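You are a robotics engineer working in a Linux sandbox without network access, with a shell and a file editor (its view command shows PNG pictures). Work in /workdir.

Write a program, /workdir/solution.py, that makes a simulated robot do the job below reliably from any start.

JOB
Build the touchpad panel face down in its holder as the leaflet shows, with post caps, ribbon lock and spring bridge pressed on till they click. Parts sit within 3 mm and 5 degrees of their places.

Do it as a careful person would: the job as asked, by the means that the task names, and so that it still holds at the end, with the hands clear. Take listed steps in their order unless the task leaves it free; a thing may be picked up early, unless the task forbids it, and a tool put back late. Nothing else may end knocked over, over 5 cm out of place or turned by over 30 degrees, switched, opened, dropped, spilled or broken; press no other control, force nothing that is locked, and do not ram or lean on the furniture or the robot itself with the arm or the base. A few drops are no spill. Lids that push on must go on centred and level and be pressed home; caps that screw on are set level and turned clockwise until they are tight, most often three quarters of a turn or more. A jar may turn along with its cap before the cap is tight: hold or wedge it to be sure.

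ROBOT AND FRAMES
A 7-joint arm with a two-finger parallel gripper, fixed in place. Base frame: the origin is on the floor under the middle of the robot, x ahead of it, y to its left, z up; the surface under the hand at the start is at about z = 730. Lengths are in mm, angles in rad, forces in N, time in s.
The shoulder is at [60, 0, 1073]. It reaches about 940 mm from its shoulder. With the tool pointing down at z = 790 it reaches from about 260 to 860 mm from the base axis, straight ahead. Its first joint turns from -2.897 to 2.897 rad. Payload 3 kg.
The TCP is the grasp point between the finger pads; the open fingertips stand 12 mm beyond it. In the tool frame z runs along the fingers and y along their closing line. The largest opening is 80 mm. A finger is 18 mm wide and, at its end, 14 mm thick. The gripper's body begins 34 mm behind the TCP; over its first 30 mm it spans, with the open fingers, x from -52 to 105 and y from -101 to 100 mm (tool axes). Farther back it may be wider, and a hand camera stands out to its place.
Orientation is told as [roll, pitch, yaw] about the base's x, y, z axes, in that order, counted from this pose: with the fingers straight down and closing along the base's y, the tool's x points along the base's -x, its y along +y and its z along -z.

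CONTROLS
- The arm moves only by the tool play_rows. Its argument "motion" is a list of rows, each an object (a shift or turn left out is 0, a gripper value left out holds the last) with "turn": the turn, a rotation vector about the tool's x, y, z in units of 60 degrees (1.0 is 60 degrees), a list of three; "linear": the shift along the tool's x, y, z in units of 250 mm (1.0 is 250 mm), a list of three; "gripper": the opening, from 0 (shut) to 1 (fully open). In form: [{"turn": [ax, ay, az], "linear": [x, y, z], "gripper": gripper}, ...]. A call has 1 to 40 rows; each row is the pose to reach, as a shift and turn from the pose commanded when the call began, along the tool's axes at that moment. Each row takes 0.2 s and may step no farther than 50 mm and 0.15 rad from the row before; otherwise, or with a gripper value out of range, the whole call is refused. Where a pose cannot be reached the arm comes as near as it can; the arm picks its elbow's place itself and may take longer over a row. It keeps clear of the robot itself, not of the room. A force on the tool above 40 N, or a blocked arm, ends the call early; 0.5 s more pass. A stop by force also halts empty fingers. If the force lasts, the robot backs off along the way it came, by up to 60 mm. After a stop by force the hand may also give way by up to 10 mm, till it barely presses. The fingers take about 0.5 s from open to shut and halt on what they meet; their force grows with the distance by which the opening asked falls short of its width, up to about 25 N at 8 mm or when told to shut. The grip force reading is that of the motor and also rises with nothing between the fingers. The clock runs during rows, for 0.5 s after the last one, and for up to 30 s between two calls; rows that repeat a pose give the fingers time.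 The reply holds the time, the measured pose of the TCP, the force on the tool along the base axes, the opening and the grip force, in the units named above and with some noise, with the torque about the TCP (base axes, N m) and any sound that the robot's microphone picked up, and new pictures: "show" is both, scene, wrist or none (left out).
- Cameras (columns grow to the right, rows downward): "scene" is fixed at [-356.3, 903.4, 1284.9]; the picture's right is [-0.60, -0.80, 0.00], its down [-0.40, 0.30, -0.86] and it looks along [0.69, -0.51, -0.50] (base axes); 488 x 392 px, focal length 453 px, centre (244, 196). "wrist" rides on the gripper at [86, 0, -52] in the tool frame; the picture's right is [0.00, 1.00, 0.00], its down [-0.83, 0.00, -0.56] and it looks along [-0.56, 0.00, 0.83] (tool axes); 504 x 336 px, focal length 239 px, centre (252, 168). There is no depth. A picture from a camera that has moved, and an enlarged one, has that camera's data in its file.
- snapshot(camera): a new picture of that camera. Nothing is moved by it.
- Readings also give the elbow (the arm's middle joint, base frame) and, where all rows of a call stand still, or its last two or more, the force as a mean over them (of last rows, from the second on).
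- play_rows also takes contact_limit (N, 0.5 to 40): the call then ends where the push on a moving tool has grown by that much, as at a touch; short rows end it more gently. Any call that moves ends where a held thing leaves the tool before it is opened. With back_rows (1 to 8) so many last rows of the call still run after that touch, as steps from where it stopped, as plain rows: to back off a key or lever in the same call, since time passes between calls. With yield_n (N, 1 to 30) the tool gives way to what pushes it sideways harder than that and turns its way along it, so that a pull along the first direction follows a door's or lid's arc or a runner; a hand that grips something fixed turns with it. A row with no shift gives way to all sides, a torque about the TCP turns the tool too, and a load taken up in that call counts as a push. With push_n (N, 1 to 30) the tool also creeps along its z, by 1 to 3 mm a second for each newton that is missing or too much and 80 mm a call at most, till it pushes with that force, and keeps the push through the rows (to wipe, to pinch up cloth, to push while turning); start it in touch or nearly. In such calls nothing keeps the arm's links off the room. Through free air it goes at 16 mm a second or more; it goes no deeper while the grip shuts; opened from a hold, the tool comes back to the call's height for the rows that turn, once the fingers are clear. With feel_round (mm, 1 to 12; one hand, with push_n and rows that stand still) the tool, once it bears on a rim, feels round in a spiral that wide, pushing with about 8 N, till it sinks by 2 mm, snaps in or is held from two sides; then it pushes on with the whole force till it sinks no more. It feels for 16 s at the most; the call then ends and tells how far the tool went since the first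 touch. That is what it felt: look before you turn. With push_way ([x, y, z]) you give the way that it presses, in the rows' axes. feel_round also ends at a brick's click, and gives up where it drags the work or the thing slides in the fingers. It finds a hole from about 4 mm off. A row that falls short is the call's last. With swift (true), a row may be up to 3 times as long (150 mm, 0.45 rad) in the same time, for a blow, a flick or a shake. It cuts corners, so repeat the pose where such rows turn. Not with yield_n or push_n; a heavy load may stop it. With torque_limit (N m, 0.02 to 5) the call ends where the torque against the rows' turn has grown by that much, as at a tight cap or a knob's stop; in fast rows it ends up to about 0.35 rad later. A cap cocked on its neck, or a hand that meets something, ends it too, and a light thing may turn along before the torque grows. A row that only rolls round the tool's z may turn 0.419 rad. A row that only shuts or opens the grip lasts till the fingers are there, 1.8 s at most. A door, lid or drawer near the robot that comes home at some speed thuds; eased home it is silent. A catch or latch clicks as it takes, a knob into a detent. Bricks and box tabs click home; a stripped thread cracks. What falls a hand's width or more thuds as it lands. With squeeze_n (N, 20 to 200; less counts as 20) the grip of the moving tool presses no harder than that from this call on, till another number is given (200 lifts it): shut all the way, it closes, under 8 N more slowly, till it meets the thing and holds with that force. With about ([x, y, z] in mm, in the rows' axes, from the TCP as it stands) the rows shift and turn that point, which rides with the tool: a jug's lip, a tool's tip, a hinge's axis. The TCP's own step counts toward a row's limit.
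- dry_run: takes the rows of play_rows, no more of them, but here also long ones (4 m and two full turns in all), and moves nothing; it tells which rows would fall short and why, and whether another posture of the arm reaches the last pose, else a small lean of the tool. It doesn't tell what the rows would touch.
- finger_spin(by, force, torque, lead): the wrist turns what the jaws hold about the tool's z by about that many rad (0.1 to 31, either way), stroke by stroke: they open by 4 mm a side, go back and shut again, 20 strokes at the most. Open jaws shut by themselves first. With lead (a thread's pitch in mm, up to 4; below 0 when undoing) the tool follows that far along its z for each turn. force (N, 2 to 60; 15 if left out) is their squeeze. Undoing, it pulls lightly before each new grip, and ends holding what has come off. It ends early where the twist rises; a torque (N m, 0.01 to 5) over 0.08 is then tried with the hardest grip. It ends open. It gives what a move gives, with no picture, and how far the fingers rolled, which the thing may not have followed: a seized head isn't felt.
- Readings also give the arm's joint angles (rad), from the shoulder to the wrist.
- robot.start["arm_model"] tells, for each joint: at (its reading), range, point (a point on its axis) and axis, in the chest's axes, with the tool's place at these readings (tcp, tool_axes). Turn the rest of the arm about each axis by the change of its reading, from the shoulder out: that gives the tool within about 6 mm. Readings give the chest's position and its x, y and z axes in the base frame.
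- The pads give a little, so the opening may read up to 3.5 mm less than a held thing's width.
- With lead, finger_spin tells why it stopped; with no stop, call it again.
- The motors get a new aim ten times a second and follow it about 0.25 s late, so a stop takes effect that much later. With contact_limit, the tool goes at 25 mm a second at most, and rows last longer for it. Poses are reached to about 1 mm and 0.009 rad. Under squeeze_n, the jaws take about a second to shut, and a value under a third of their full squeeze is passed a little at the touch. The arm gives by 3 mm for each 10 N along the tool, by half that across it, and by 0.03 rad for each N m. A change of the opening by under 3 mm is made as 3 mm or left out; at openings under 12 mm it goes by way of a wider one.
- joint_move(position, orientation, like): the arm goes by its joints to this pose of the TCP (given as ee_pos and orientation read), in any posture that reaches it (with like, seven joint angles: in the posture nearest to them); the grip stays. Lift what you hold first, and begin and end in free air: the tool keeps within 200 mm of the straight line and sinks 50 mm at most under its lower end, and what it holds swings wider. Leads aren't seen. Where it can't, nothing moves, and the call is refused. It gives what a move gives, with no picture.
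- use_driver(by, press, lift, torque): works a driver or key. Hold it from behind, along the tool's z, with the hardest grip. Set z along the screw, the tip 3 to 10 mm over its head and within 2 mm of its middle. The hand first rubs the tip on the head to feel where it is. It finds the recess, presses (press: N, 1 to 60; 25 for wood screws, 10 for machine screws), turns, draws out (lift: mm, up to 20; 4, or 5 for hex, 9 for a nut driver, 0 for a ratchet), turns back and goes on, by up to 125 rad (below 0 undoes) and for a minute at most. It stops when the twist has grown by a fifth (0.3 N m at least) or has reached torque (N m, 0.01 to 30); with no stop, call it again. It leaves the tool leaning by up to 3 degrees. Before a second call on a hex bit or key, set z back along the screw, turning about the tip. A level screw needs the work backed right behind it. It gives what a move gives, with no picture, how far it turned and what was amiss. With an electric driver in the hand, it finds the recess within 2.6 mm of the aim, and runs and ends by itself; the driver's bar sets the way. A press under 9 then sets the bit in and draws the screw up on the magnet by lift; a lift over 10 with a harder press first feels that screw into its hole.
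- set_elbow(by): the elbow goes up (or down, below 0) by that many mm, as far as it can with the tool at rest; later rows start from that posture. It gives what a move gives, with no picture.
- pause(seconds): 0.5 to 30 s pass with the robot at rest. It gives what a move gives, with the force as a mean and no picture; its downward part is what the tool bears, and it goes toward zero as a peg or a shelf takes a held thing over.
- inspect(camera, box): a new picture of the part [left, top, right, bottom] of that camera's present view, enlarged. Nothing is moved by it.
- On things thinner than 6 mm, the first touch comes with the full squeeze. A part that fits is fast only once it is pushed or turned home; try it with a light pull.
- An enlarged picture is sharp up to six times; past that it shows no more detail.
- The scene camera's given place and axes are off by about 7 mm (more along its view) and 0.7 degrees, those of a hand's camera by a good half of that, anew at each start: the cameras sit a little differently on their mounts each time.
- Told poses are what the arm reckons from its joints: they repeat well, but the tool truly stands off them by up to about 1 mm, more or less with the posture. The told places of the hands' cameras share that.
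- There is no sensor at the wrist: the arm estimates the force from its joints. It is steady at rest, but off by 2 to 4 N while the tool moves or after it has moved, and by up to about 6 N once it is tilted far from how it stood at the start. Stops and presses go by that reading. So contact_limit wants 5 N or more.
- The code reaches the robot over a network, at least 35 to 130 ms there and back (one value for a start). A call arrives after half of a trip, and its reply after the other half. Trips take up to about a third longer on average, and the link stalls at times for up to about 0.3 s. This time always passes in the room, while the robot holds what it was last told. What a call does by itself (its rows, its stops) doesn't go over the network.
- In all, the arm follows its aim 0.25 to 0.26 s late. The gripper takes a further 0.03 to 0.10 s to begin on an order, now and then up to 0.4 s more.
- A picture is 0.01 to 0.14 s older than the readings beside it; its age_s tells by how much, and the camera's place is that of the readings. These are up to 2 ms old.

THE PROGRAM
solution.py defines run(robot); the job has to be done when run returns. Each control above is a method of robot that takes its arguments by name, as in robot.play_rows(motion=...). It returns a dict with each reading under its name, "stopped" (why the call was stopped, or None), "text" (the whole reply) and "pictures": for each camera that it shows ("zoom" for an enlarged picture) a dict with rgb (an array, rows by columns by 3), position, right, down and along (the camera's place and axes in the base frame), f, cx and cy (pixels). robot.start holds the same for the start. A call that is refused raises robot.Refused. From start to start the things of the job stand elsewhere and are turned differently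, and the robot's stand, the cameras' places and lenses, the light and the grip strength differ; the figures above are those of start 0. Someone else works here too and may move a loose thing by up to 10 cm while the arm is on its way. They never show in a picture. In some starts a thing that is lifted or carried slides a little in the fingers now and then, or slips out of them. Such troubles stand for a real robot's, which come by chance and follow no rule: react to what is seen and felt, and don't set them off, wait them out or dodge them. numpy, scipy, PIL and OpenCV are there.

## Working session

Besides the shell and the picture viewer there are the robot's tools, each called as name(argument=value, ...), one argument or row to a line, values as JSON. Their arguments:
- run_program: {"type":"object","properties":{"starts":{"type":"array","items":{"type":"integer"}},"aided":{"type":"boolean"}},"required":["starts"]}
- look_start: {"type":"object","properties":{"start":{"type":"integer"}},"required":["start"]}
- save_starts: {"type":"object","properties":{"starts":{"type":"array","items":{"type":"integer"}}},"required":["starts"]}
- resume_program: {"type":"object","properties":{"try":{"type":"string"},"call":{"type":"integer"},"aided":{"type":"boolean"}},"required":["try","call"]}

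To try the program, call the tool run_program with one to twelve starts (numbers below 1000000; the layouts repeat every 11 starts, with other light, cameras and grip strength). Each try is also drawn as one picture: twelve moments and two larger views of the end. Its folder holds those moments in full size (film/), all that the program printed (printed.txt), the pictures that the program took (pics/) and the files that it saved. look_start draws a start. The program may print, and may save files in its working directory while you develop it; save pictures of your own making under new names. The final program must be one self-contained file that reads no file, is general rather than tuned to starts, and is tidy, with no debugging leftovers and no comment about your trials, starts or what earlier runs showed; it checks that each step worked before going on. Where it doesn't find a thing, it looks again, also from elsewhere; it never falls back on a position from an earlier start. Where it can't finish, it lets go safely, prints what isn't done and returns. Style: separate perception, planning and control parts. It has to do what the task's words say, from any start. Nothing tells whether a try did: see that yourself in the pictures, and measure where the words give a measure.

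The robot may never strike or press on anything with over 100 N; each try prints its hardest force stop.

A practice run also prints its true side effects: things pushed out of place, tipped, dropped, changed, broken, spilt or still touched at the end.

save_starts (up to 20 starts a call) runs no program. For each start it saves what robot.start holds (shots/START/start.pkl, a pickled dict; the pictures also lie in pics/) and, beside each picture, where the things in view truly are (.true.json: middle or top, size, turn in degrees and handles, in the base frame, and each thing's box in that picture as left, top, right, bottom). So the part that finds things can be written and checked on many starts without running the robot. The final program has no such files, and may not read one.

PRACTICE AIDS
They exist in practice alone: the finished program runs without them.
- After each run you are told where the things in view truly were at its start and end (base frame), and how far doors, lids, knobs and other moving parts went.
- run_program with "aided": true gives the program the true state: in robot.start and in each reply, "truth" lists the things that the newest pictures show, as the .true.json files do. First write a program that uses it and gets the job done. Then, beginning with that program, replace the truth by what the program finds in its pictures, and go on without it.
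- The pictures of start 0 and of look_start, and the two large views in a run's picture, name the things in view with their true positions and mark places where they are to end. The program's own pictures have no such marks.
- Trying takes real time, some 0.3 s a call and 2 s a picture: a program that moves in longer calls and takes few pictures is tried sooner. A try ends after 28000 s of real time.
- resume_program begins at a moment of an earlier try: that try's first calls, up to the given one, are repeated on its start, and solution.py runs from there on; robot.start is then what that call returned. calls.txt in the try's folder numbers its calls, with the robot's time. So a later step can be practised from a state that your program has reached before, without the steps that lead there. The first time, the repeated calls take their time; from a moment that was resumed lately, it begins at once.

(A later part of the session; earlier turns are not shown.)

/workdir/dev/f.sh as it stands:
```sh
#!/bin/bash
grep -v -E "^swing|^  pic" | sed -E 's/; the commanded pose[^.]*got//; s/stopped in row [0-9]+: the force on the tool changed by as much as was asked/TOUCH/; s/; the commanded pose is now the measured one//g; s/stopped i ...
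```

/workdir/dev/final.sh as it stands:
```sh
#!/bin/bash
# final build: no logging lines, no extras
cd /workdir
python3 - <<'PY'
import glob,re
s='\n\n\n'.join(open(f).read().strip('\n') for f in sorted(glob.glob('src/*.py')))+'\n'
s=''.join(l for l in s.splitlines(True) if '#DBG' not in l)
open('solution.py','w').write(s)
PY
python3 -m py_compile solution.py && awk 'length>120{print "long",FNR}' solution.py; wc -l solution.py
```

resume_program(
  try="032_start122",
  call=470,
  aided=true,
)

```text
start 122: the program ran to its end; ended at 920 s after 126 calls; force stops 0; side effects: none; picture: runs/033_start122/film.png
truly, at the start (base frame, mm): display lens middle [214.0, 591.0, 737.0], turned 73.0 degrees; touchpad middle [709.0, 273.0, 745.0], turned 166.0 degrees; backing plate middle [301.0, 727.0, 736.0], turned 83.0 degrees; circuit board middle [249.0, 387.0, 742.0], turned -60.0 degrees; grey spacer middle [424.0, 122.0, 738.0], turned 34.0 degrees; grey spacer middle [286.0, 510.0, 738.0], turned -55.0 degrees; grey spacer middle [600.0, 474.0, 738.0], turned 86.0 degrees; grey spacer middle [457.0, 194.0, 738.0], turned -81.0 degrees; door button middle [832.0, 178.0, 742.0], turned 145.0 degrees; post cap middle [363.0, 259.0, 736.0], turned 156.0 degrees; post cap middle [634.0, -60.0, 736.0], turned -157.0 degrees; post cap middle [444.0, 252.0, 736.0], turned 24.0 degrees; post cap middle [556.0, 418.0, 736.0], turned 138.0 degrees; ribbon lock middle [689.0, 22.0, 737.0], turned -45.0 degrees; spring bridge middle [608.0, 163.0, 743.0], turned 93.0 degrees; blue plug middle [56.0, 640.0, 736.0], turned -45.0 degrees
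truly, at the end (base frame, mm): display lens middle [424.0, 431.0, 743.0], turned -45.0 degrees; backing plate middle [466.0, 390.0, 750.0], turned -45.0 degrees; circuit board middle [466.0, 389.0, 773.0], turned -45.0 degrees; grey spacer middle [437.0, 480.0, 753.0], turned -157.0 degrees; grey spacer middle [376.0, 419.0, 753.0], turned 175.0 degrees; grey spacer middle [496.0, 298.0, 753.0], turned -65.0 degrees; door button middle [561.0, 293.0, 748.0], turned 135.0 degrees; post cap middle [437.0, 480.0, 770.0], turned 155.0 degrees; post cap middle [496.0, 298.0, 770.0], turned -112.0 degrees; post cap middle [376.0, 419.0, 770.0], turned 39.0 degrees; post cap middle [557.0, 359.0, 770.0], turned 118.0 degrees; ribbon lock middle [510.0, 346.0, 770.0], turned -45.0 degrees; spring bridge middle [562.0, 293.0, 765.0], turned 135.0 degrees; panel frame middle [492.0, 364.0, 753.0], turned -45.0 degrees; leaflet middle [706.0, 562.0, 863.0], turned -44.0 degrees
Trouble: the spring bridge could not be gripped.
The touchpad panel is built.
```

```bash
cd /workdir; ls runs | tail -3; cat runs/033_start122/log.txt | dev/f.sh | tail -60; cat runs/033_start122/printed.txt | tail
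```

```text
032_start91
032_start94
033_start122
mount [83.5 -0.3 -50.1|-0.464 -0.468 1.510] frame [491.1 363.2 735.7|0.000 0.000 -0.787]
leaflet [14.1 196.6 0.0|0.000 0.000 0.017] [-809.277 -248.66 ] [544.337 424.23 ]
STEP spring bridge 99, 0, 16 708.1
placed [0.0 0.0 4.5|0.000 0.000 0.000] 0.0 0 0.0 0.0 0 T?
placed [1.0 -2.2 8.2|0.001 0.001 -0.000] 0.38 313 1.0 0.04 0 T?
combed [[195.0, -17.0, 7.0], 3.14, 0.69, [37.0, -67.0, 14.0], 1.57, 0.31]
identified [195. -17.   7.] 3.13 0.74 0.85, 323, 0.87, 1.0, 0.5 T?
recover tip False
soft 0.0 [-0.1  0.  -0.2] 
take 754.9 [0.3 0.6 0.4|-0.002 0.007 0.003] 0.0 0.0 None
FAIL the spring bridge could not be gripped
combed [[226.0, -92.0, 7.0], 3.14, 0.63]
identified [227. -92.   7.] 3.14 0.75 0.87, 324, 0.86, 1.0, 0.1 T0.1 0.4 0.4 yaw 0 tilt 180
recover tip False
soft 11.5 [ 0.1  0.1 -0.1] 
take 796.2 [-0.0 -0.4 -1.0|0.005 -0.003 0.001] 11.5 20.8 None
set down [0.1 0.2 0.5|0.001 0.003 0.006] [222. -89.  10.] 1.79
combed [[232.0, -95.0, 5.0], 1.57, 0.64]
identified [232. -96.   5.] 1.57 0.67 0.9, 330, 0.63, 1.0, 0.1 T0.1 0.4 0.6 yaw 6 tilt 90
recover tip False
soft 39.4 [ 0.1 -0.2 -0.1] 
take 850.1 [0.3 -0.2 0.1|0.002 0.002 0.000] 39.2 30.9 None
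set down [0.1 0.1 -0.2|0.003 -0.002 -0.000] [ 242. -100.   -3.] 0.27
combed [[241.0, -100.0, 7.0], 0.0, 0.71]
identified [ 241. -100.    7.] 0.0 0.77 0.89, 313, 0.87, 1.0, 0.2 T-0.1 -0.2 0.4 yaw -0 tilt 0
recover [3.14, 0.0, 0.0, 0.0, 0.0, 0.0, 12.0], 0.6 False
fetch spring bridge  [ 241. -100.    0.]
again spring bridge 130 [0.3, 0.9, [0.94, 0.92, 0.99, 1.  , 1.  , 1.47], 0.3, 0.89, [0.93, 0.92, 0.99, 1.  , 1.  , 1.47], 58.2, 0.16, [0.25, 0.61, 0.84, 1.  , 1.  , 1.22]]
examined spring bridge [-0.2 -0.2 0.0|0.000 0.000 0.001] True T-0.4 -0.1 0.3 yaw -0 tilt 0
soft 21.7 [ 0.   0.4 -0.8] 
take 898.7 [0.3 0.1 0.5|-0.002 -0.000 0.002] 21.5 31.7 None
held [-0.1 0.0 0.7|0.003 0.001 0.004] 0.88 102 T0.5 0.0 -0.2 yaw -0 tilt 0
held [0.2 0.0 0.1|0.001 -0.014 0.002] 0.91 102 T0.6 -0.1 -0.0 yaw 0 tilt 0
local frame [0.4 1.2 0.0|-0.000 -0.000 0.000] 0.98 63
hover 907.8 [0.4 0.1 12.1|0.002 0.003 0.002] F [-0.7, 0.8, 1.1] 21.5  
lower 909.8 [0.3 0.2 2.5|0.002 0.003 0.002] F [-1.1, 1.0, 3.0] 21.5 TOUCH
push 911.9 [-0.3 0.2 0.8|-0.004 0.003 -0.000] F [-9.2, -6.7, 26.2] 21.5  heard: snap
placed [-0.2 0.1 0.1|0.008 -0.000 -0.005] 0.91 123 1.0 0.98 0 T-0.2 -0.7 0.3 yaw 0 tilt 0
END 919.7
Trouble: the spring bridge could not be gripped.
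The touchpad panel is built.
```

```bash
cd /workdir; cp -r src src_033; dev/final.sh; grep -n -E "dbg|DBG|tag\(|say\(|truth|open\(|pickle" solution.py | head
```

```text
2243 solution.py
```

run_program(
  starts=[129,130,131,132,133,134,135,136,137,138,139],
)

```text
start 129: the program ran to its end; ended at 493 s after 367 calls; force stops 0; side effects: none; picture: runs/034_start129/film.png
truly, at the start (base frame, mm): display lens middle [462.0, 497.0, 737.0], turned 158.0 degrees; touchpad middle [648.0, -140.0, 745.0], turned 161.0 degrees; backing plate middle [663.0, 396.0, 736.0], turned -170.0 degrees; circuit board middle [483.0, 345.0, 742.0], turned -86.0 degrees; grey spacer middle [455.0, -118.0, 738.0], turned -112.0 degrees; grey spacer middle [476.0, -178.0, 738.0], turned -133.0 degrees; grey spacer middle [439.0, 113.0, 738.0], turned 57.0 degrees; grey spacer middle [482.0, -6.0, 738.0], turned 120.0 degrees; door button middle [543.0, -130.0, 742.0], turned 170.0 degrees; button spring middle [777.0, 44.0, 738.0], turned -52.0 degrees; post cap middle [525.0, 15.0, 736.0], turned 66.0 degrees; post cap middle [483.0, -211.0, 736.0], turned 89.0 degrees; post cap middle [545.0, 101.0, 736.0], turned -120.0 degrees; post cap middle [776.0, 133.0, 736.0], turned -79.0 degrees; ribbon lock middle [508.0, 152.0, 737.0], turned 172.0 degrees; spring bridge middle [637.0, -268.0, 743.0], turned -71.0 degrees
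truly, at the end (base frame, mm): display lens middle [654.0, 206.0, 743.0], turned 90.0 degrees; backing plate middle [654.0, 146.0, 750.0], turned -90.0 degrees; circuit board middle [654.0, 146.0, 773.0], turned -90.0 degrees; grey spacer middle [612.0, 60.0, 753.0], turned -98.0 degrees; grey spacer middle [698.0, 61.0, 753.0], turned -68.0 degrees; grey spacer middle [697.0, 231.0, 753.0], turned 132.0 degrees; grey spacer middle [611.0, 230.0, 753.0], turned 116.0 degrees; door button middle [655.0, 11.0, 748.0], turned -90.0 degrees; button spring middle [655.0, 11.0, 759.0], turned -68.0 degrees; post cap middle [611.0, 60.0, 770.0], turned 68.0 degrees; post cap middle [697.0, 61.0, 770.0], turned 116.0 degrees; post cap middle [611.0, 230.0, 770.0], turned -135.0 degrees; post cap middle [697.0, 231.0, 770.0], turned -95.0 degrees; ribbon lock middle [655.0, 84.0, 770.0], turned 90.0 degrees; spring bridge middle [655.0, 10.0, 765.0], turned -90.0 degrees; panel frame middle [654.0, 109.0, 753.0], turned -90.0 degrees
The touchpad panel is built.

start 130: the program ran to its end; ended at 607 s after 407 calls; force stops 0; side effects: none; picture: runs/034_start130/film.png
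truly, at the start (base frame, mm): display lens middle [11.0, 614.0, 737.0], turned -17.0 degrees; touchpad middle [672.0, 293.0, 745.0], turned 163.0 degrees; backing plate middle [257.0, 766.0, 736.0], turned 51.0 degrees; circuit board middle [164.0, 562.0, 742.0], turned 141.0 degrees; grey spacer middle [114.0, 481.0, 738.0], turned 175.0 degrees; grey spacer middle [417.0, 229.0, 738.0], turned -21.0 degrees; grey spacer middle [133.0, 429.0, 738.0], turned 105.0 degrees; grey spacer middle [571.0, 209.0, 738.0], turned -120.0 degrees; door button middle [559.0, 473.0, 742.0], turned 97.0 degrees; button spring middle [344.0, 217.0, 738.0], turned 120.0 degrees; post cap middle [511.0, 262.0, 736.0], turned -64.0 degrees; post cap middle [382.0, 310.0, 736.0], turned 127.0 degrees; post cap middle [236.0, 381.0, 736.0], turned -178.0 degrees; ribbon lock middle [526.0, 92.0, 737.0], turned -1.0 degrees; spring bridge middle [718.0, 101.0, 743.0], turned -166.0 degrees; panel frame middle [420.0, 434.0, 753.0], turned -45.0 degrees
truly, at the end (base frame, mm): display lens middle [352.0, 502.0, 743.0], turned -45.0 degrees; backing plate middle [395.0, 459.0, 750.0], turned -45.0 degrees; circuit board middle [395.0, 459.0, 773.0], turned -45.0 degrees; grey spacer middle [425.0, 369.0, 753.0], turned 130.0 degrees; grey spacer middle [304.0, 488.0, 753.0], turned 84.0 degrees; grey spacer middle [365.0, 549.0, 753.0], turned 70.0 degrees; grey spacer middle [485.0, 430.0, 753.0], turned -110.0 degrees; door button middle [491.0, 364.0, 748.0], turned 135.0 degrees; button spring middle [492.0, 364.0, 759.0], turned 120.0 degrees; post cap middle [425.0, 369.0, 770.0], turned -4.0 degrees; post cap middle [304.0, 489.0, 770.0], turned 126.0 degrees; post cap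 middle [365.0, 550.0, 770.0], turned 160.0 degrees; post cap middle [486.0, 430.0, 770.0], turned 88.0 degrees; ribbon lock middle [439.0, 415.0, 770.0], turned -44.0 degrees; spring bridge middle [491.0, 364.0, 765.0], turned -45.0 degrees; panel frame middle [420.0, 434.0, 753.0], turned -45.0 degrees
Trouble: the backing plate could not be gripped.
The touchpad panel is built.

start 131: the program ran to its end; ended at 676 s after 451 calls; force stops 0; side effects: none; picture: runs/034_start131/film.png
truly, at the start (base frame, mm): display lens middle [-13.0, 567.0, 737.0], turned -116.0 degrees; touchpad middle [568.0, 212.0, 745.0], turned -128.0 degrees; backing plate middle [327.0, 717.0, 736.0], turned 5.0 degrees; circuit board middle [195.0, 532.0, 742.0], turned 123.0 degrees; grey spacer middle [493.0, 529.0, 738.0], turned 150.0 degrees; grey spacer middle [268.0, 374.0, 738.0], turned -92.0 degrees; grey spacer middle [351.0, 269.0, 738.0], turned 103.0 degrees; grey spacer middle [549.0, 469.0, 738.0], turned -67.0 degrees; door button middle [744.0, 140.0, 742.0], turned -130.0 degrees; button spring middle [879.0, 292.0, 738.0], turned 62.0 degrees; post cap middle [443.0, 566.0, 736.0], turned -97.0 degrees; post cap middle [386.0, 250.0, 736.0], turned -96.0 degrees; post cap middle [579.0, 73.0, 736.0], turned 7.0 degrees; post cap middle [604.0, 422.0, 736.0], turned -101.0 degrees; ribbon lock middle [672.0, 264.0, 737.0], turned -109.0 degrees; spring bridge middle [644.0, 38.0, 743.0], turned -81.0 degrees
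truly, at the end (base frame, mm): display lens middle [387.0, 466.0, 743.0], turned 135.0 degrees; backing plate middle [430.0, 424.0, 750.0], turned -45.0 degrees; circuit board middle [430.0, 424.0, 773.0], turned -45.0 degrees; grey spacer middle [339.0, 453.0, 753.0], turned 156.0 degrees; grey spacer middle [400.0, 514.0, 753.0], turned -114.0 degrees; grey spacer middle [521.0, 394.0, 753.0], turned 133.0 degrees; grey spacer middle [460.0, 334.0, 753.0], turned -67.0 degrees; door button middle [526.0, 329.0, 748.0], turned -45.0 degrees; button spring middle [527.0, 328.0, 759.0], turned 77.0 degrees; post cap middle [339.0, 453.0, 770.0], turned -81.0 degrees; post cap middle [400.0, 515.0, 770.0], turned -96.0 degrees; post cap middle [520.0, 395.0, 770.0], turned 80.0 degrees; post cap middle [460.0, 334.0, 770.0], turned -101.0 degrees; ribbon lock middle [474.0, 381.0, 770.0], turned -45.0 degrees; spring bridge middle [526.0, 329.0, 765.0], turned -45.0 degrees; panel frame middle [455.0, 399.0, 753.0], turned -45.0 degrees
Trouble: the door button slipped out of the fingers.
The touchpad panel is built.

start 132: the program ran to its end; ended at 600 s after 427 calls; force stops 0; side effects: none; picture: runs/034_start132/film.png
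truly, at the start (base frame, mm): display lens middle [241.0, 592.0, 737.0], turned 75.0 degrees; touchpad middle [641.0, 350.0, 745.0], turned -137.0 degrees; backing plate middle [283.0, 810.0, 736.0], turned -48.0 degrees; circuit board middle [96.0, 582.0, 742.0], turned 134.0 degrees; grey spacer middle [234.0, 349.0, 738.0], turned 11.0 degrees; grey spacer middle [174.0, 639.0, 738.0], turned 27.0 degrees; grey spacer middle [533.0, 219.0, 738.0], turned -106.0 degrees; grey spacer middle [178.0, 465.0, 738.0], turned -37.0 degrees; door button middle [730.0, 271.0, 742.0], turned -16.0 degrees; button spring middle [379.0, 309.0, 738.0], turned 77.0 degrees; post cap middle [625.0, 245.0, 736.0], turned -14.0 degrees; post cap middle [537.0, 120.0, 736.0], turned -29.0 degrees; post cap middle [276.0, 414.0, 736.0], turned -27.0 degrees; post cap middle [331.0, 239.0, 736.0], turned 96.0 degrees; ribbon lock middle [275.0, 327.0, 737.0], turned -74.0 degrees; spring bridge middle [652.0, 155.0, 743.0], turned -136.0 degrees
truly, at the end (base frame, mm): display lens middle [352.0, 502.0, 743.0], turned 135.0 degrees; backing plate middle [395.0, 460.0, 750.0], turned -45.0 degrees; circuit board middle [396.0, 459.0, 773.0], turned -45.0 degrees; grey spacer middle [305.0, 489.0, 753.0], turned 24.0 degrees; grey spacer middle [425.0, 369.0, 753.0], turned -7.0 degrees; grey spacer middle [486.0, 430.0, 753.0], turned -28.0 degrees; grey spacer middle [366.0, 550.0, 753.0], turned 23.0 degrees; door button middle [490.0, 364.0, 748.0], turned -45.0 degrees; button spring middle [491.0, 364.0, 759.0], turned 77.0 degrees; post cap middle [425.0, 369.0, 770.0], turned 1.0 degrees; post cap middle [486.0, 430.0, 770.0], turned 2.0 degrees; post cap middle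 [305.0, 489.0, 770.0], turned -36.0 degrees; post cap middle [365.0, 550.0, 770.0], turned 97.0 degrees; ribbon lock middle [439.0, 416.0, 770.0], turned -46.0 degrees; spring bridge middle [491.0, 364.0, 765.0], turned -45.0 degrees; panel frame middle [421.0, 434.0, 753.0], turned -45.0 degrees
Trouble: the touchpad slipped out of the fingers.
The touchpad panel is built.

start 133: the program ran to its end; ended at 558 s after 386 calls; force stops 0; side effects: none; picture: runs/034_start133/film.png
truly, at the start (base frame, mm): display lens middle [214.0, 591.0, 737.0], turned 73.0 degrees; touchpad middle [709.0, 273.0, 745.0], turned 166.0 degrees; backing plate middle [301.0, 727.0, 736.0], turned 83.0 degrees; circuit board middle [249.0, 387.0, 742.0], turned -60.0 degrees; grey spacer middle [424.0, 122.0, 738.0], turned 34.0 degrees; grey spacer middle [286.0, 510.0, 738.0], turned -55.0 degrees; grey spacer middle [600.0, 474.0, 738.0], turned 86.0 degrees; grey spacer middle [457.0, 194.0, 738.0], turned -81.0 degrees; door button middle [832.0, 178.0, 742.0], turned 145.0 degrees; button spring middle [781.0, -10.0, 738.0], turned -99.0 degrees; post cap middle [363.0, 259.0, 736.0], turned 156.0 degrees; post cap middle [634.0, -60.0, 736.0], turned -157.0 degrees; post cap middle [444.0, 252.0, 736.0], turned 24.0 degrees; post cap middle [556.0, 418.0, 736.0], turned 138.0 degrees; ribbon lock middle [689.0, 22.0, 737.0], turned -45.0 degrees; spring bridge middle [608.0, 163.0, 743.0], turned 93.0 degrees
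truly, at the end (base frame, mm): display lens middle [423.0, 432.0, 743.0], turned -45.0 degrees; backing plate middle [466.0, 389.0, 750.0], turned -45.0 degrees; circuit board middle [466.0, 389.0, 773.0], turned -45.0 degrees; grey spacer middle [556.0, 360.0, 753.0], turned 66.0 degrees; grey spacer middle [436.0, 480.0, 753.0], turned 23.0 degrees; grey spacer middle [375.0, 419.0, 753.0], turned 41.0 degrees; grey spacer middle [496.0, 299.0, 753.0], turned -67.0 degrees; door button middle [561.0, 294.0, 748.0], turned 135.0 degrees; button spring middle [562.0, 294.0, 759.0], turned -28.0 degrees; post cap middle [436.0, 480.0, 770.0], turned 155.0 degrees; post cap middle [495.0, 299.0, 770.0], turned -112.0 degrees; post cap middle [375.0, 419.0, 770.0], turned 40.0 degrees; post cap middle [556.0, 360.0, 770.0], turned -49.0 degrees; ribbon lock middle [510.0, 346.0, 770.0], turned -45.0 degrees; spring bridge middle [561.0, 294.0, 765.0], turned 136.0 degrees; panel frame middle [491.0, 364.0, 753.0], turned -45.0 degrees
The touchpad panel is built.

start 134: the program ran to its end; ended at 533 s after 380 calls; force stops 0; side effects: none; picture: runs/034_start134/film.png
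truly, at the start (base frame, mm): display lens middle [550.0, 606.0, 737.0], turned -160.0 degrees; touchpad middle [739.0, -158.0, 745.0], turned 172.0 degrees; backing plate middle [691.0, 537.0, 736.0], turned -175.0 degrees; circuit board middle [476.0, 422.0, 742.0], turned 108.0 degrees; grey spacer middle [460.0, 551.0, 738.0], turned -138.0 degrees; grey spacer middle [469.0, 43.0, 738.0], turned 122.0 degrees; grey spacer middle [460.0, -85.0, 738.0], turned -66.0 degrees; grey spacer middle [629.0, 410.0, 738.0], turned 153.0 degrees; door button middle [666.0, -33.0, 742.0], turned -68.0 degrees; button spring middle [409.0, -216.0, 738.0], turned -32.0 degrees; post cap middle [537.0, -87.0, 736.0], turned 42.0 degrees; post cap middle [571.0, -117.0, 736.0], turned -95.0 degrees; post cap middle [601.0, -217.0, 736.0], turned -52.0 degrees; post cap middle [484.0, -16.0, 736.0], turned -154.0 degrees; ribbon lock middle [611.0, -103.0, 737.0], turned -179.0 degrees; spring bridge middle [387.0, -85.0, 743.0], turned 8.0 degrees
truly, at the end (base frame, mm): display lens middle [604.0, 256.0, 743.0], turned 90.0 degrees; backing plate middle [604.0, 196.0, 750.0], turned -90.0 degrees; circuit board middle [604.0, 195.0, 773.0], turned -90.0 degrees; grey spacer middle [562.0, 111.0, 753.0], turned 150.0 degrees; grey spacer middle [561.0, 281.0, 753.0], turned -151.0 degrees; grey spacer middle [648.0, 111.0, 753.0], turned -51.0 degrees; door button middle [605.0, 61.0, 748.0], turned -91.0 degrees; button spring middle [605.0, 61.0, 759.0], turned -3.0 degrees; post cap middle [647.0, 281.0, 770.0], turned 60.0 degrees; post cap middle [561.0, 111.0, 770.0], turned -73.0 degrees; post cap middle [647.0, 111.0, 770.0], turned -32.0 degrees; post cap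 middle [561.0, 281.0, 770.0], turned -154.0 degrees; ribbon lock middle [605.0, 133.0, 770.0], turned -90.0 degrees; spring bridge middle [605.0, 61.0, 765.0], turned 90.0 degrees; panel frame middle [604.0, 160.0, 753.0], turned -90.0 degrees; leaflet middle [888.0, 160.0, 863.0], turned -90.0 degrees
The touchpad panel is built.

start 135: the program ran to its end; ended at 551 s after 392 calls; force stops 0; side effects: none; picture: runs/034_start135/film.png
truly, at the start (base frame, mm): display lens middle [35.0, 533.0, 737.0], turned 175.0 degrees; touchpad middle [618.0, 279.0, 745.0], turned -52.0 degrees; backing plate middle [259.0, 791.0, 736.0], turned 61.0 degrees; circuit board middle [179.0, 594.0, 742.0], turned 130.0 degrees; grey spacer middle [325.0, 297.0, 738.0], turned -162.0 degrees; grey spacer middle [357.0, 732.0, 738.0], turned 72.0 degrees; grey spacer middle [309.0, 391.0, 738.0], turned -51.0 degrees; grey spacer middle [347.0, 327.0, 738.0], turned 116.0 degrees; door button middle [695.0, 104.0, 742.0], turned -131.0 degrees; button spring middle [729.0, 217.0, 738.0], turned 92.0 degrees; post cap middle [521.0, 484.0, 736.0], turned 104.0 degrees; post cap middle [445.0, 138.0, 736.0], turned 138.0 degrees; post cap middle [455.0, 573.0, 736.0], turned -37.0 degrees; post cap middle [449.0, 243.0, 736.0], turned -129.0 degrees; ribbon lock middle [262.0, 316.0, 737.0], turned 126.0 degrees; spring bridge middle [555.0, 222.0, 743.0], turned 46.0 degrees
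truly, at the end (base frame, mm): display lens middle [352.0, 502.0, 743.0], turned 135.0 degrees; backing plate middle [394.0, 461.0, 750.0], turned -45.0 degrees; circuit board middle [395.0, 461.0, 773.0], turned -45.0 degrees; grey spacer middle [485.0, 431.0, 753.0], turned -159.0 degrees; grey spacer middle [424.0, 370.0, 753.0], turned 70.0 degrees; grey spacer middle [304.0, 490.0, 753.0], turned -66.0 degrees; grey spacer middle [365.0, 551.0, 753.0], turned -155.0 degrees; door button middle [490.0, 365.0, 748.0], turned -45.0 degrees; button spring middle [489.0, 366.0, 759.0], turned 121.0 degrees; post cap middle [304.0, 490.0, 770.0], turned 112.0 degrees; post cap middle [485.0, 431.0, 770.0], turned 159.0 degrees; post cap middle [365.0, 551.0, 770.0], turned -8.0 degrees; post cap middle [424.0, 370.0, 770.0], turned -112.0 degrees; ribbon lock middle [439.0, 417.0, 770.0], turned 135.0 degrees; spring bridge middle [490.0, 365.0, 765.0], turned 135.0 degrees; panel frame middle [420.0, 435.0, 753.0], turned -45.0 degrees
The touchpad panel is built.

start 136: the program ran to its end; ended at 600 s after 422 calls; force stops 0; side effects: none; picture: runs/034_start136/film.png
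truly, at the start (base frame, mm): display lens middle [82.0, 639.0, 737.0], turned -140.0 degrees; touchpad middle [790.0, 368.0, 745.0], turned 46.0 degrees; backing plate middle [322.0, 819.0, 736.0], turned 70.0 degrees; circuit board middle [257.0, 525.0, 742.0], turned -121.0 degrees; grey spacer middle [664.0, 499.0, 738.0], turned -90.0 degrees; grey spacer middle [411.0, 695.0, 738.0], turned 91.0 degrees; grey spacer middle [402.0, 436.0, 738.0], turned 145.0 degrees; grey spacer middle [422.0, 379.0, 738.0], turned 175.0 degrees; door button middle [549.0, 209.0, 742.0], turned -142.0 degrees; button spring middle [664.0, 350.0, 738.0], turned -117.0 degrees; post cap middle [675.0, 261.0, 736.0], turned -158.0 degrees; post cap middle [600.0, 245.0, 736.0], turned -114.0 degrees; post cap middle [515.0, 637.0, 736.0], turned -47.0 degrees; post cap middle [769.0, 450.0, 736.0], turned 112.0 degrees; ribbon lock middle [442.0, 255.0, 737.0], turned -150.0 degrees; spring bridge middle [769.0, 217.0, 743.0], turned 25.0 degrees
truly, at the end (base frame, mm): display lens middle [458.0, 538.0, 743.0], turned 135.0 degrees; backing plate middle [500.0, 496.0, 750.0], turned -45.0 degrees; circuit board middle [501.0, 495.0, 773.0], turned -45.0 degrees; grey spacer middle [591.0, 466.0, 753.0], turned -89.0 degrees; grey spacer middle [531.0, 405.0, 753.0], turned 75.0 degrees; grey spacer middle [410.0, 524.0, 753.0], turned 146.0 degrees; grey spacer middle [470.0, 586.0, 753.0], turned -94.0 degrees; door button middle [596.0, 400.0, 748.0], turned -45.0 degrees; button spring middle [597.0, 401.0, 759.0], turned -42.0 degrees; post cap middle [530.0, 405.0, 770.0], turned -142.0 degrees; post cap middle [470.0, 585.0, 770.0], turned -99.0 degrees; post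 cap middle [410.0, 524.0, 770.0], turned -29.0 degrees; post cap middle [591.0, 466.0, 770.0], turned 155.0 degrees; ribbon lock middle [545.0, 452.0, 770.0], turned 135.0 degrees; spring bridge middle [596.0, 400.0, 765.0], turned 135.0 degrees; panel frame middle [526.0, 470.0, 753.0], turned -45.0 degrees
The touchpad panel is built.

start 137: the program ran to its end; ended at 583 s after 431 calls; force stops 0; side effects: none; picture: runs/034_start137/film.png
truly, at the start (base frame, mm): display lens middle [389.0, 677.0, 737.0], turned -50.0 degrees; touchpad middle [689.0, 320.0, 745.0], turned -25.0 degrees; backing plate middle [305.0, 829.0, 736.0], turned 90.0 degrees; circuit board middle [202.0, 552.0, 742.0], turned -28.0 degrees; grey spacer middle [360.0, 420.0, 738.0], turned 22.0 degrees; grey spacer middle [401.0, 372.0, 738.0], turned 110.0 degrees; grey spacer middle [623.0, 258.0, 738.0], turned -140.0 degrees; grey spacer middle [497.0, 306.0, 738.0], turned 125.0 degrees; door button middle [824.0, 219.0, 742.0], turned 114.0 degrees; button spring middle [671.0, 145.0, 738.0], turned 97.0 degrees; post cap middle [553.0, 308.0, 736.0], turned -105.0 degrees; post cap middle [437.0, 422.0, 736.0], turned 27.0 degrees; post cap middle [510.0, 616.0, 736.0], turned -39.0 degrees; post cap middle [326.0, 388.0, 736.0], turned -11.0 degrees; ribbon lock middle [605.0, 541.0, 737.0], turned -156.0 degrees; spring bridge middle [547.0, 223.0, 743.0], turned -124.0 degrees
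truly, at the end (base frame, mm): display lens middle [423.0, 573.0, 743.0], turned -45.0 degrees; backing plate middle [466.0, 532.0, 750.0], turned -45.0 degrees; circuit board middle [465.0, 532.0, 773.0], turned -45.0 degrees; grey spacer middle [375.0, 561.0, 753.0], turned 8.0 degrees; grey spacer middle [436.0, 622.0, 753.0], turned -159.0 degrees; grey spacer middle [556.0, 502.0, 753.0], turned -123.0 degrees; grey spacer middle [496.0, 441.0, 753.0], turned 124.0 degrees; door button middle [562.0, 436.0, 748.0], turned 135.0 degrees; button spring middle [562.0, 436.0, 759.0], turned 126.0 degrees; post cap middle [495.0, 441.0, 770.0], turned -120.0 degrees; post cap middle [375.0, 561.0, 770.0], turned 25.0 degrees; post cap middle [556.0, 501.0, 770.0], turned -24.0 degrees; post cap middle [436.0, 622.0, 770.0], turned -24.0 degrees; ribbon lock middle [509.0, 488.0, 770.0], turned 135.0 degrees; spring bridge middle [561.0, 436.0, 765.0], turned -45.0 degrees; panel frame middle [491.0, 506.0, 753.0], turned -45.0 degrees
The touchpad panel is built.

start 138: the program ran to its end; ended at 564 s after 401 calls; force stops 0; side effects: none; picture: runs/034_start138/film.png
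truly, at the start (base frame, mm): display lens middle [333.0, 573.0, 737.0], turned -5.0 degrees; touchpad middle [641.0, 178.0, 745.0], turned -132.0 degrees; backing plate middle [238.0, 684.0, 736.0], turned 69.0 degrees; circuit board middle [80.0, 473.0, 742.0], turned 125.0 degrees; grey spacer middle [406.0, 532.0, 738.0], turned -61.0 degrees; grey spacer middle [182.0, 349.0, 738.0], turned -89.0 degrees; grey spacer middle [280.0, 228.0, 738.0], turned 75.0 degrees; grey spacer middle [324.0, 248.0, 738.0], turned 26.0 degrees; door button middle [528.0, 197.0, 742.0], turned 128.0 degrees; post cap middle [502.0, -23.0, 736.0], turned 32.0 degrees; post cap middle [555.0, -12.0, 736.0], turned -20.0 degrees; post cap middle [320.0, 311.0, 736.0], turned -157.0 degrees; post cap middle [482.0, 36.0, 736.0], turned 27.0 degrees; ribbon lock middle [822.0, 294.0, 737.0], turned 123.0 degrees; spring bridge middle [731.0, 0.0, 743.0], turned 92.0 degrees; panel frame middle [420.0, 363.0, 753.0], turned -45.0 degrees
truly, at the end (base frame, mm): backing plate middle [394.0, 390.0, 750.0], turned -45.0 degrees; circuit board middle [394.0, 390.0, 773.0], turned -45.0 degrees; grey spacer middle [304.0, 419.0, 753.0], turned -67.0 degrees; grey spacer middle [485.0, 360.0, 753.0], turned 70.0 degrees; grey spacer middle [425.0, 299.0, 753.0], turned 25.0 degrees; door button middle [490.0, 294.0, 748.0], turned 135.0 degrees; button spring middle [490.0, 295.0, 759.0], turned -117.0 degrees; post cap middle [424.0, 299.0, 770.0], turned 74.0 degrees; post cap middle [485.0, 360.0, 770.0], turned 23.0 degrees; post cap middle [303.0, 418.0, 770.0], turned -157.0 degrees; post cap middle [364.0, 479.0, 770.0], turned 72.0 degrees; ribbon lock middle [438.0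, 346.0, 770.0], turned 134.0 degrees; spring bridge middle [490.0, 294.0, 765.0], turned 135.0 degrees; panel frame middle [420.0, 364.0, 753.0], turned -45.0 degrees; leaflet middle [664.0, 498.0, 863.0], turned -40.0 degrees
The touchpad panel is built.

start 139: the program ran to its end; ended at 581 s after 420 calls; force stops 0; side effects: none; picture: runs/034_start139/film.png
truly, at the start (base frame, mm): display lens middle [116.0, 657.0, 737.0], turned 57.0 degrees; touchpad middle [650.0, 213.0, 745.0], turned -144.0 degrees; backing plate middle [318.0, 804.0, 736.0], turned -17.0 degrees; circuit board middle [233.0, 570.0, 742.0], turned 53.0 degrees; grey spacer middle [117.0, 585.0, 738.0], turned -66.0 degrees; grey spacer middle [581.0, 643.0, 738.0], turned 50.0 degrees; grey spacer middle [436.0, 398.0, 738.0], turned -152.0 degrees; grey spacer middle [504.0, 649.0, 738.0], turned 9.0 degrees; door button middle [594.0, 309.0, 742.0], turned 124.0 degrees; button spring middle [286.0, 478.0, 738.0], turned 100.0 degrees; post cap middle [390.0, 370.0, 736.0], turned -137.0 degrees; post cap middle [639.0, 531.0, 736.0], turned 67.0 degrees; post cap middle [757.0, 208.0, 736.0], turned -155.0 degrees; post cap middle [746.0, 496.0, 736.0], turned -124.0 degrees; ribbon lock middle [378.0, 321.0, 737.0], turned 8.0 degrees; spring bridge middle [752.0, 91.0, 743.0], turned -158.0 degrees
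truly, at the end (base frame, mm): backing plate middle [466.0, 530.0, 750.0], turned -45.0 degrees; circuit board middle [467.0, 530.0, 773.0], turned -45.0 degrees; grey spacer middle [496.0, 440.0, 753.0], turned -112.0 degrees; grey spacer middle [557.0, 501.0, 753.0], turned 55.0 degrees; grey spacer middle [376.0, 560.0, 753.0], turned -7.0 degrees; door button middle [561.0, 435.0, 748.0], turned 135.0 degrees; button spring middle [561.0, 436.0, 759.0], turned 86.0 degrees; post cap middle [436.0, 621.0, 770.0], turned -136.0 degrees; post cap middle [376.0, 560.0, 770.0], turned 68.0 degrees; post cap middle [496.0, 440.0, 770.0], turned -126.0 degrees; post cap middle [557.0, 501.0, 770.0], turned -111.0 degrees; ribbon lock middle [511.0, 486.0, 770.0], turned -44.0 degrees; spring bridge middle [562.0, 435.0, 765.0], turned -45.0 degrees; panel frame middle [492.0, 505.0, 753.0], turned -45.0 degrees; leaflet middle [660.0, 791.0, 863.0], turned -47.0 degrees
The touchpad panel is built.
```

```bash
cd /workdir; ls runs/034_start131 runs/034_start131/film; ls runs/034_start131/pics | wc -l; ls runs/034_start131/pics | head -20; cat runs/034_start131/printed.txt; head -5 runs/034_start131/calls.txt; cat dev/u.py | head -80
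```

```text
runs/034_start131:
calls.txt
film
film.png
pics
printed.txt
solution.py

runs/034_start131/film:
00_0s.png
01_20s.png
02_75s.png
03_99s.png
04_125s.png
05_160s.png
06_221s.png
07_274s.png
08_339s.png
09_421s.png
10_581s.png
11_676s.png
200
000_scene.json
000_scene.png
000_wrist.json
000_wrist.png
001_scene.json
001_scene.png
002_wrist.json
002_wrist.png
006_wrist.json
006_wrist.png
010_wrist.json
010_wrist.png
013_wrist.json
013_wrist.png
017_wrist.json
017_wrist.png
021_wrist.json
021_wrist.png
023_zoom.json
023_zoom.png
Trouble: the door button slipped out of the fingers.
The touchpad panel is built.
1 0.1 s snapshot
2 0.2 s snapshot
3 5.5 s joint_move
4 6.3 s play_rows
5 6.4 s snapshot
import sys,glob,pickle,time; sys.path.insert(0,'/workdir/dev')
src=''.join(open(f).read() for f in sorted(glob.glob('/workdir/src/*.py')))
open('/workdir/dev/sol.py','w').write(src)
import sol
sol.dbg=lambda *a:print(*a) if getattr(sol,"V",0) else None
from sol import *
np.set_printoptions(precision=3,suppress=True,linewidth=160)
from scipy.optimize import least_squares
def ld(f): return pickle.load(open(f,'rb'))
def tool_of(ee,o): return pose(ee)@pose(turn=Rotation.from_euler('xyz',o).as_rotvec())@FINGERS_DOWN
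def six(T): return np.r_[T[:3,3],turn_of(T)]
def overlay(p,items,sc=1,blockers=()):
    im=cv2.resize(p.rgb[:,:,::-1].copy(),None,fx=sc,fy=sc,interpolation=cv2.INTER_CUBIC)
    for k,(shape,place) in enumerate(items):
        P,_=visible_edges(p,shape,place,blockers,2000)
        for u in p.project(apply(place,P)):
            cv2.circle(im,(int((u[0]*sc-.5)*16),int((u[1]*sc-.5)*16)),10,[(255,0,255),(0,255,0),(0,255,255),(255,255,0)][k%4],-1,cv2.LINE_AA,4)
    return im
def montage(L,out,nc=3,sc=1):
    h=max(l.shape[0] for l in L); w=max(l.shape[1] for l in L)
    M=np.zeros((h*((len(L)+nc-1)//nc),w*nc,3),np.uint8)
    for i,l in enumerate(L): M[i//nc*h:i//nc*h+l.shape[0],i%nc*w:i%nc*w+l.shape[1]]=l
    if sc!=1: M=cv2.resize(M,None,fx=sc,fy=sc,interpolation=cv2.INTER_AREA)
    cv2.imwrite('/workdir/view/'+out,M)
def label(im,t,y=14):
    im=np.ascontiguousarray(im); cv2.putText(im,str(t),(3,y),0,0.45,(0,0,0),3); cv2.putText(im,str(t),(3,y),0,0.45,(0,255,255),1); return im
def dimfit(make,par,free,pics,poses,prior=(0.3,0.3,0.2,.002,.002,.003),blockers=None,rads=(6,4,3,2,2)):
    """make(par)->Shape (same row count!); each pic has own pose twist with prior; plus a common (x,y,yaw)."""
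    par=dict(par); n=len(pics); prior=np.array(prior); x=np.r_[[par[k] for k in free],np.zeros(3+6*n)]; nf=len(free)
    def un(x):
        q=dict(par); q.update(zip(free,x[:nf])); C=level_pose(x[nf],x[nf+1],0,x[nf+2])
        return q,[poses[i]@C@pose(x[nf+3+6*i:nf+6+6*i],x[nf+6+6*i:nf+9+6*i]) for i in range(n)]
    for rad in rads:
        q,T=un(x); S=make(q); M=[]
        D=[]
        for k in free:
            q2=dict(q); q2[k]+=1e-3; S2=make(q2); D.append((S2.edges[:,:3]-S.edges[:,:3])/1e-3 if S2.edges.shape==S.edges.shape else 0*S.edges[:,:3])
        D=np.array(D); xs=x[:nf].copy()
        for i,p in enumerate(pics):
            P,Tn=visible_edges(p,S,T[i],blockers[i] if blockers else (),3000)
            idx=np.array([np.argmin(((S.edges[:,:6]-np.r_[a,b])**2).sum(1)) for a,b in zip(P,Tn)])
            _,u,nn=edge_frames(p,T[i],P,Tn); o,f=edge_offsets(p,u,nn,rad); M.append((idx[f],(u+nn*o[:,None])[f],nn[f]))
        def res(x):
            q,T=un(x); E=S.edges[:,:3]+np.einsum('k,kni->ni',x[:nf]-xs,D)
            return np.concatenate([((p.project(apply(t,E[m[0]]))-m[1])*m[2]).sum(1) for p,t,m in zip(pics,T,M)]+[(x[nf+3:]/np.tile(prior,n))*0.5,0.1*(x[:nf]-[par[k] for k in free])])
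        x=least_squares(res,x,loss='cauchy',f_scale=max(.5,rad/4),x_scale='jac',max_nfev=25).x
    q,T=un(x); print('res',np.median(abs(res(x))).round(2),{k:round(float(q[k]),2) for k in free})
    return q,T
def pic(run,i,mount=None):
    d=ld(glob.glob(f'/workdir/runs/{run}*/d/%03d.pkl'%i)[0]); p=Picture(d['pic'],d['mount'] if mount is None else mount,d['tool'],d['opening']); p.d=d; return p
def pics(run,tag='',mount=None):
    n=len(glob.glob(f'/workdir/runs/{run}*/d/*.pkl')); o=[]
    for i in range(n):
        d=ld(glob.glob(f'/workdir/runs/{run}*/d/%03d.pkl'%i)[0])
        if tag in d['tag']: p=pic(run,i,mount); p.i=i; o.append(p)
    return o

def nominal(run):
    d=ld(glob.glob(f'/workdir/runs/{run}*/d/000.pkl')[0]); return d['mount']
def survey(s):
    S=ld(f'/workdir/runs/009_start{s}/survey.pkl'); P=[]
    for v in S['views']:
        p=Picture(v['pic'],inverse(v['tool'])@told_camera(v['pic']),v['tool'],80); P.append(p)
    return P,ld('/workdir/dev/truth.pkl')[s%11]
def tpose(t): return level_pose(*t['centre'][:2],t['foot_top_z'][0],np.radians(t['yaw']))
import re
def logvec(l): return np.array([float(x) for x in re.search(r'\[([-\d. ]+)\|([-\d. ]+)\]',l).group(0).strip('[]').replace('|',' ').split()])
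def frame_of(run):
    l=[l for l in open(glob.glob(f'/workdir/runs/{run}*/log.txt')[0]) if l.startswith('mount')][0]; v=logvec(l.split('frame')[1]); return pose(v[:3],v[3:])
def calib_mount(run):
    return [p for p in pics(run,'survey')][0].d['mount']
def cal_views(run):
    m=calib_mount(run); P=pics(run,'cal',m); return P
```

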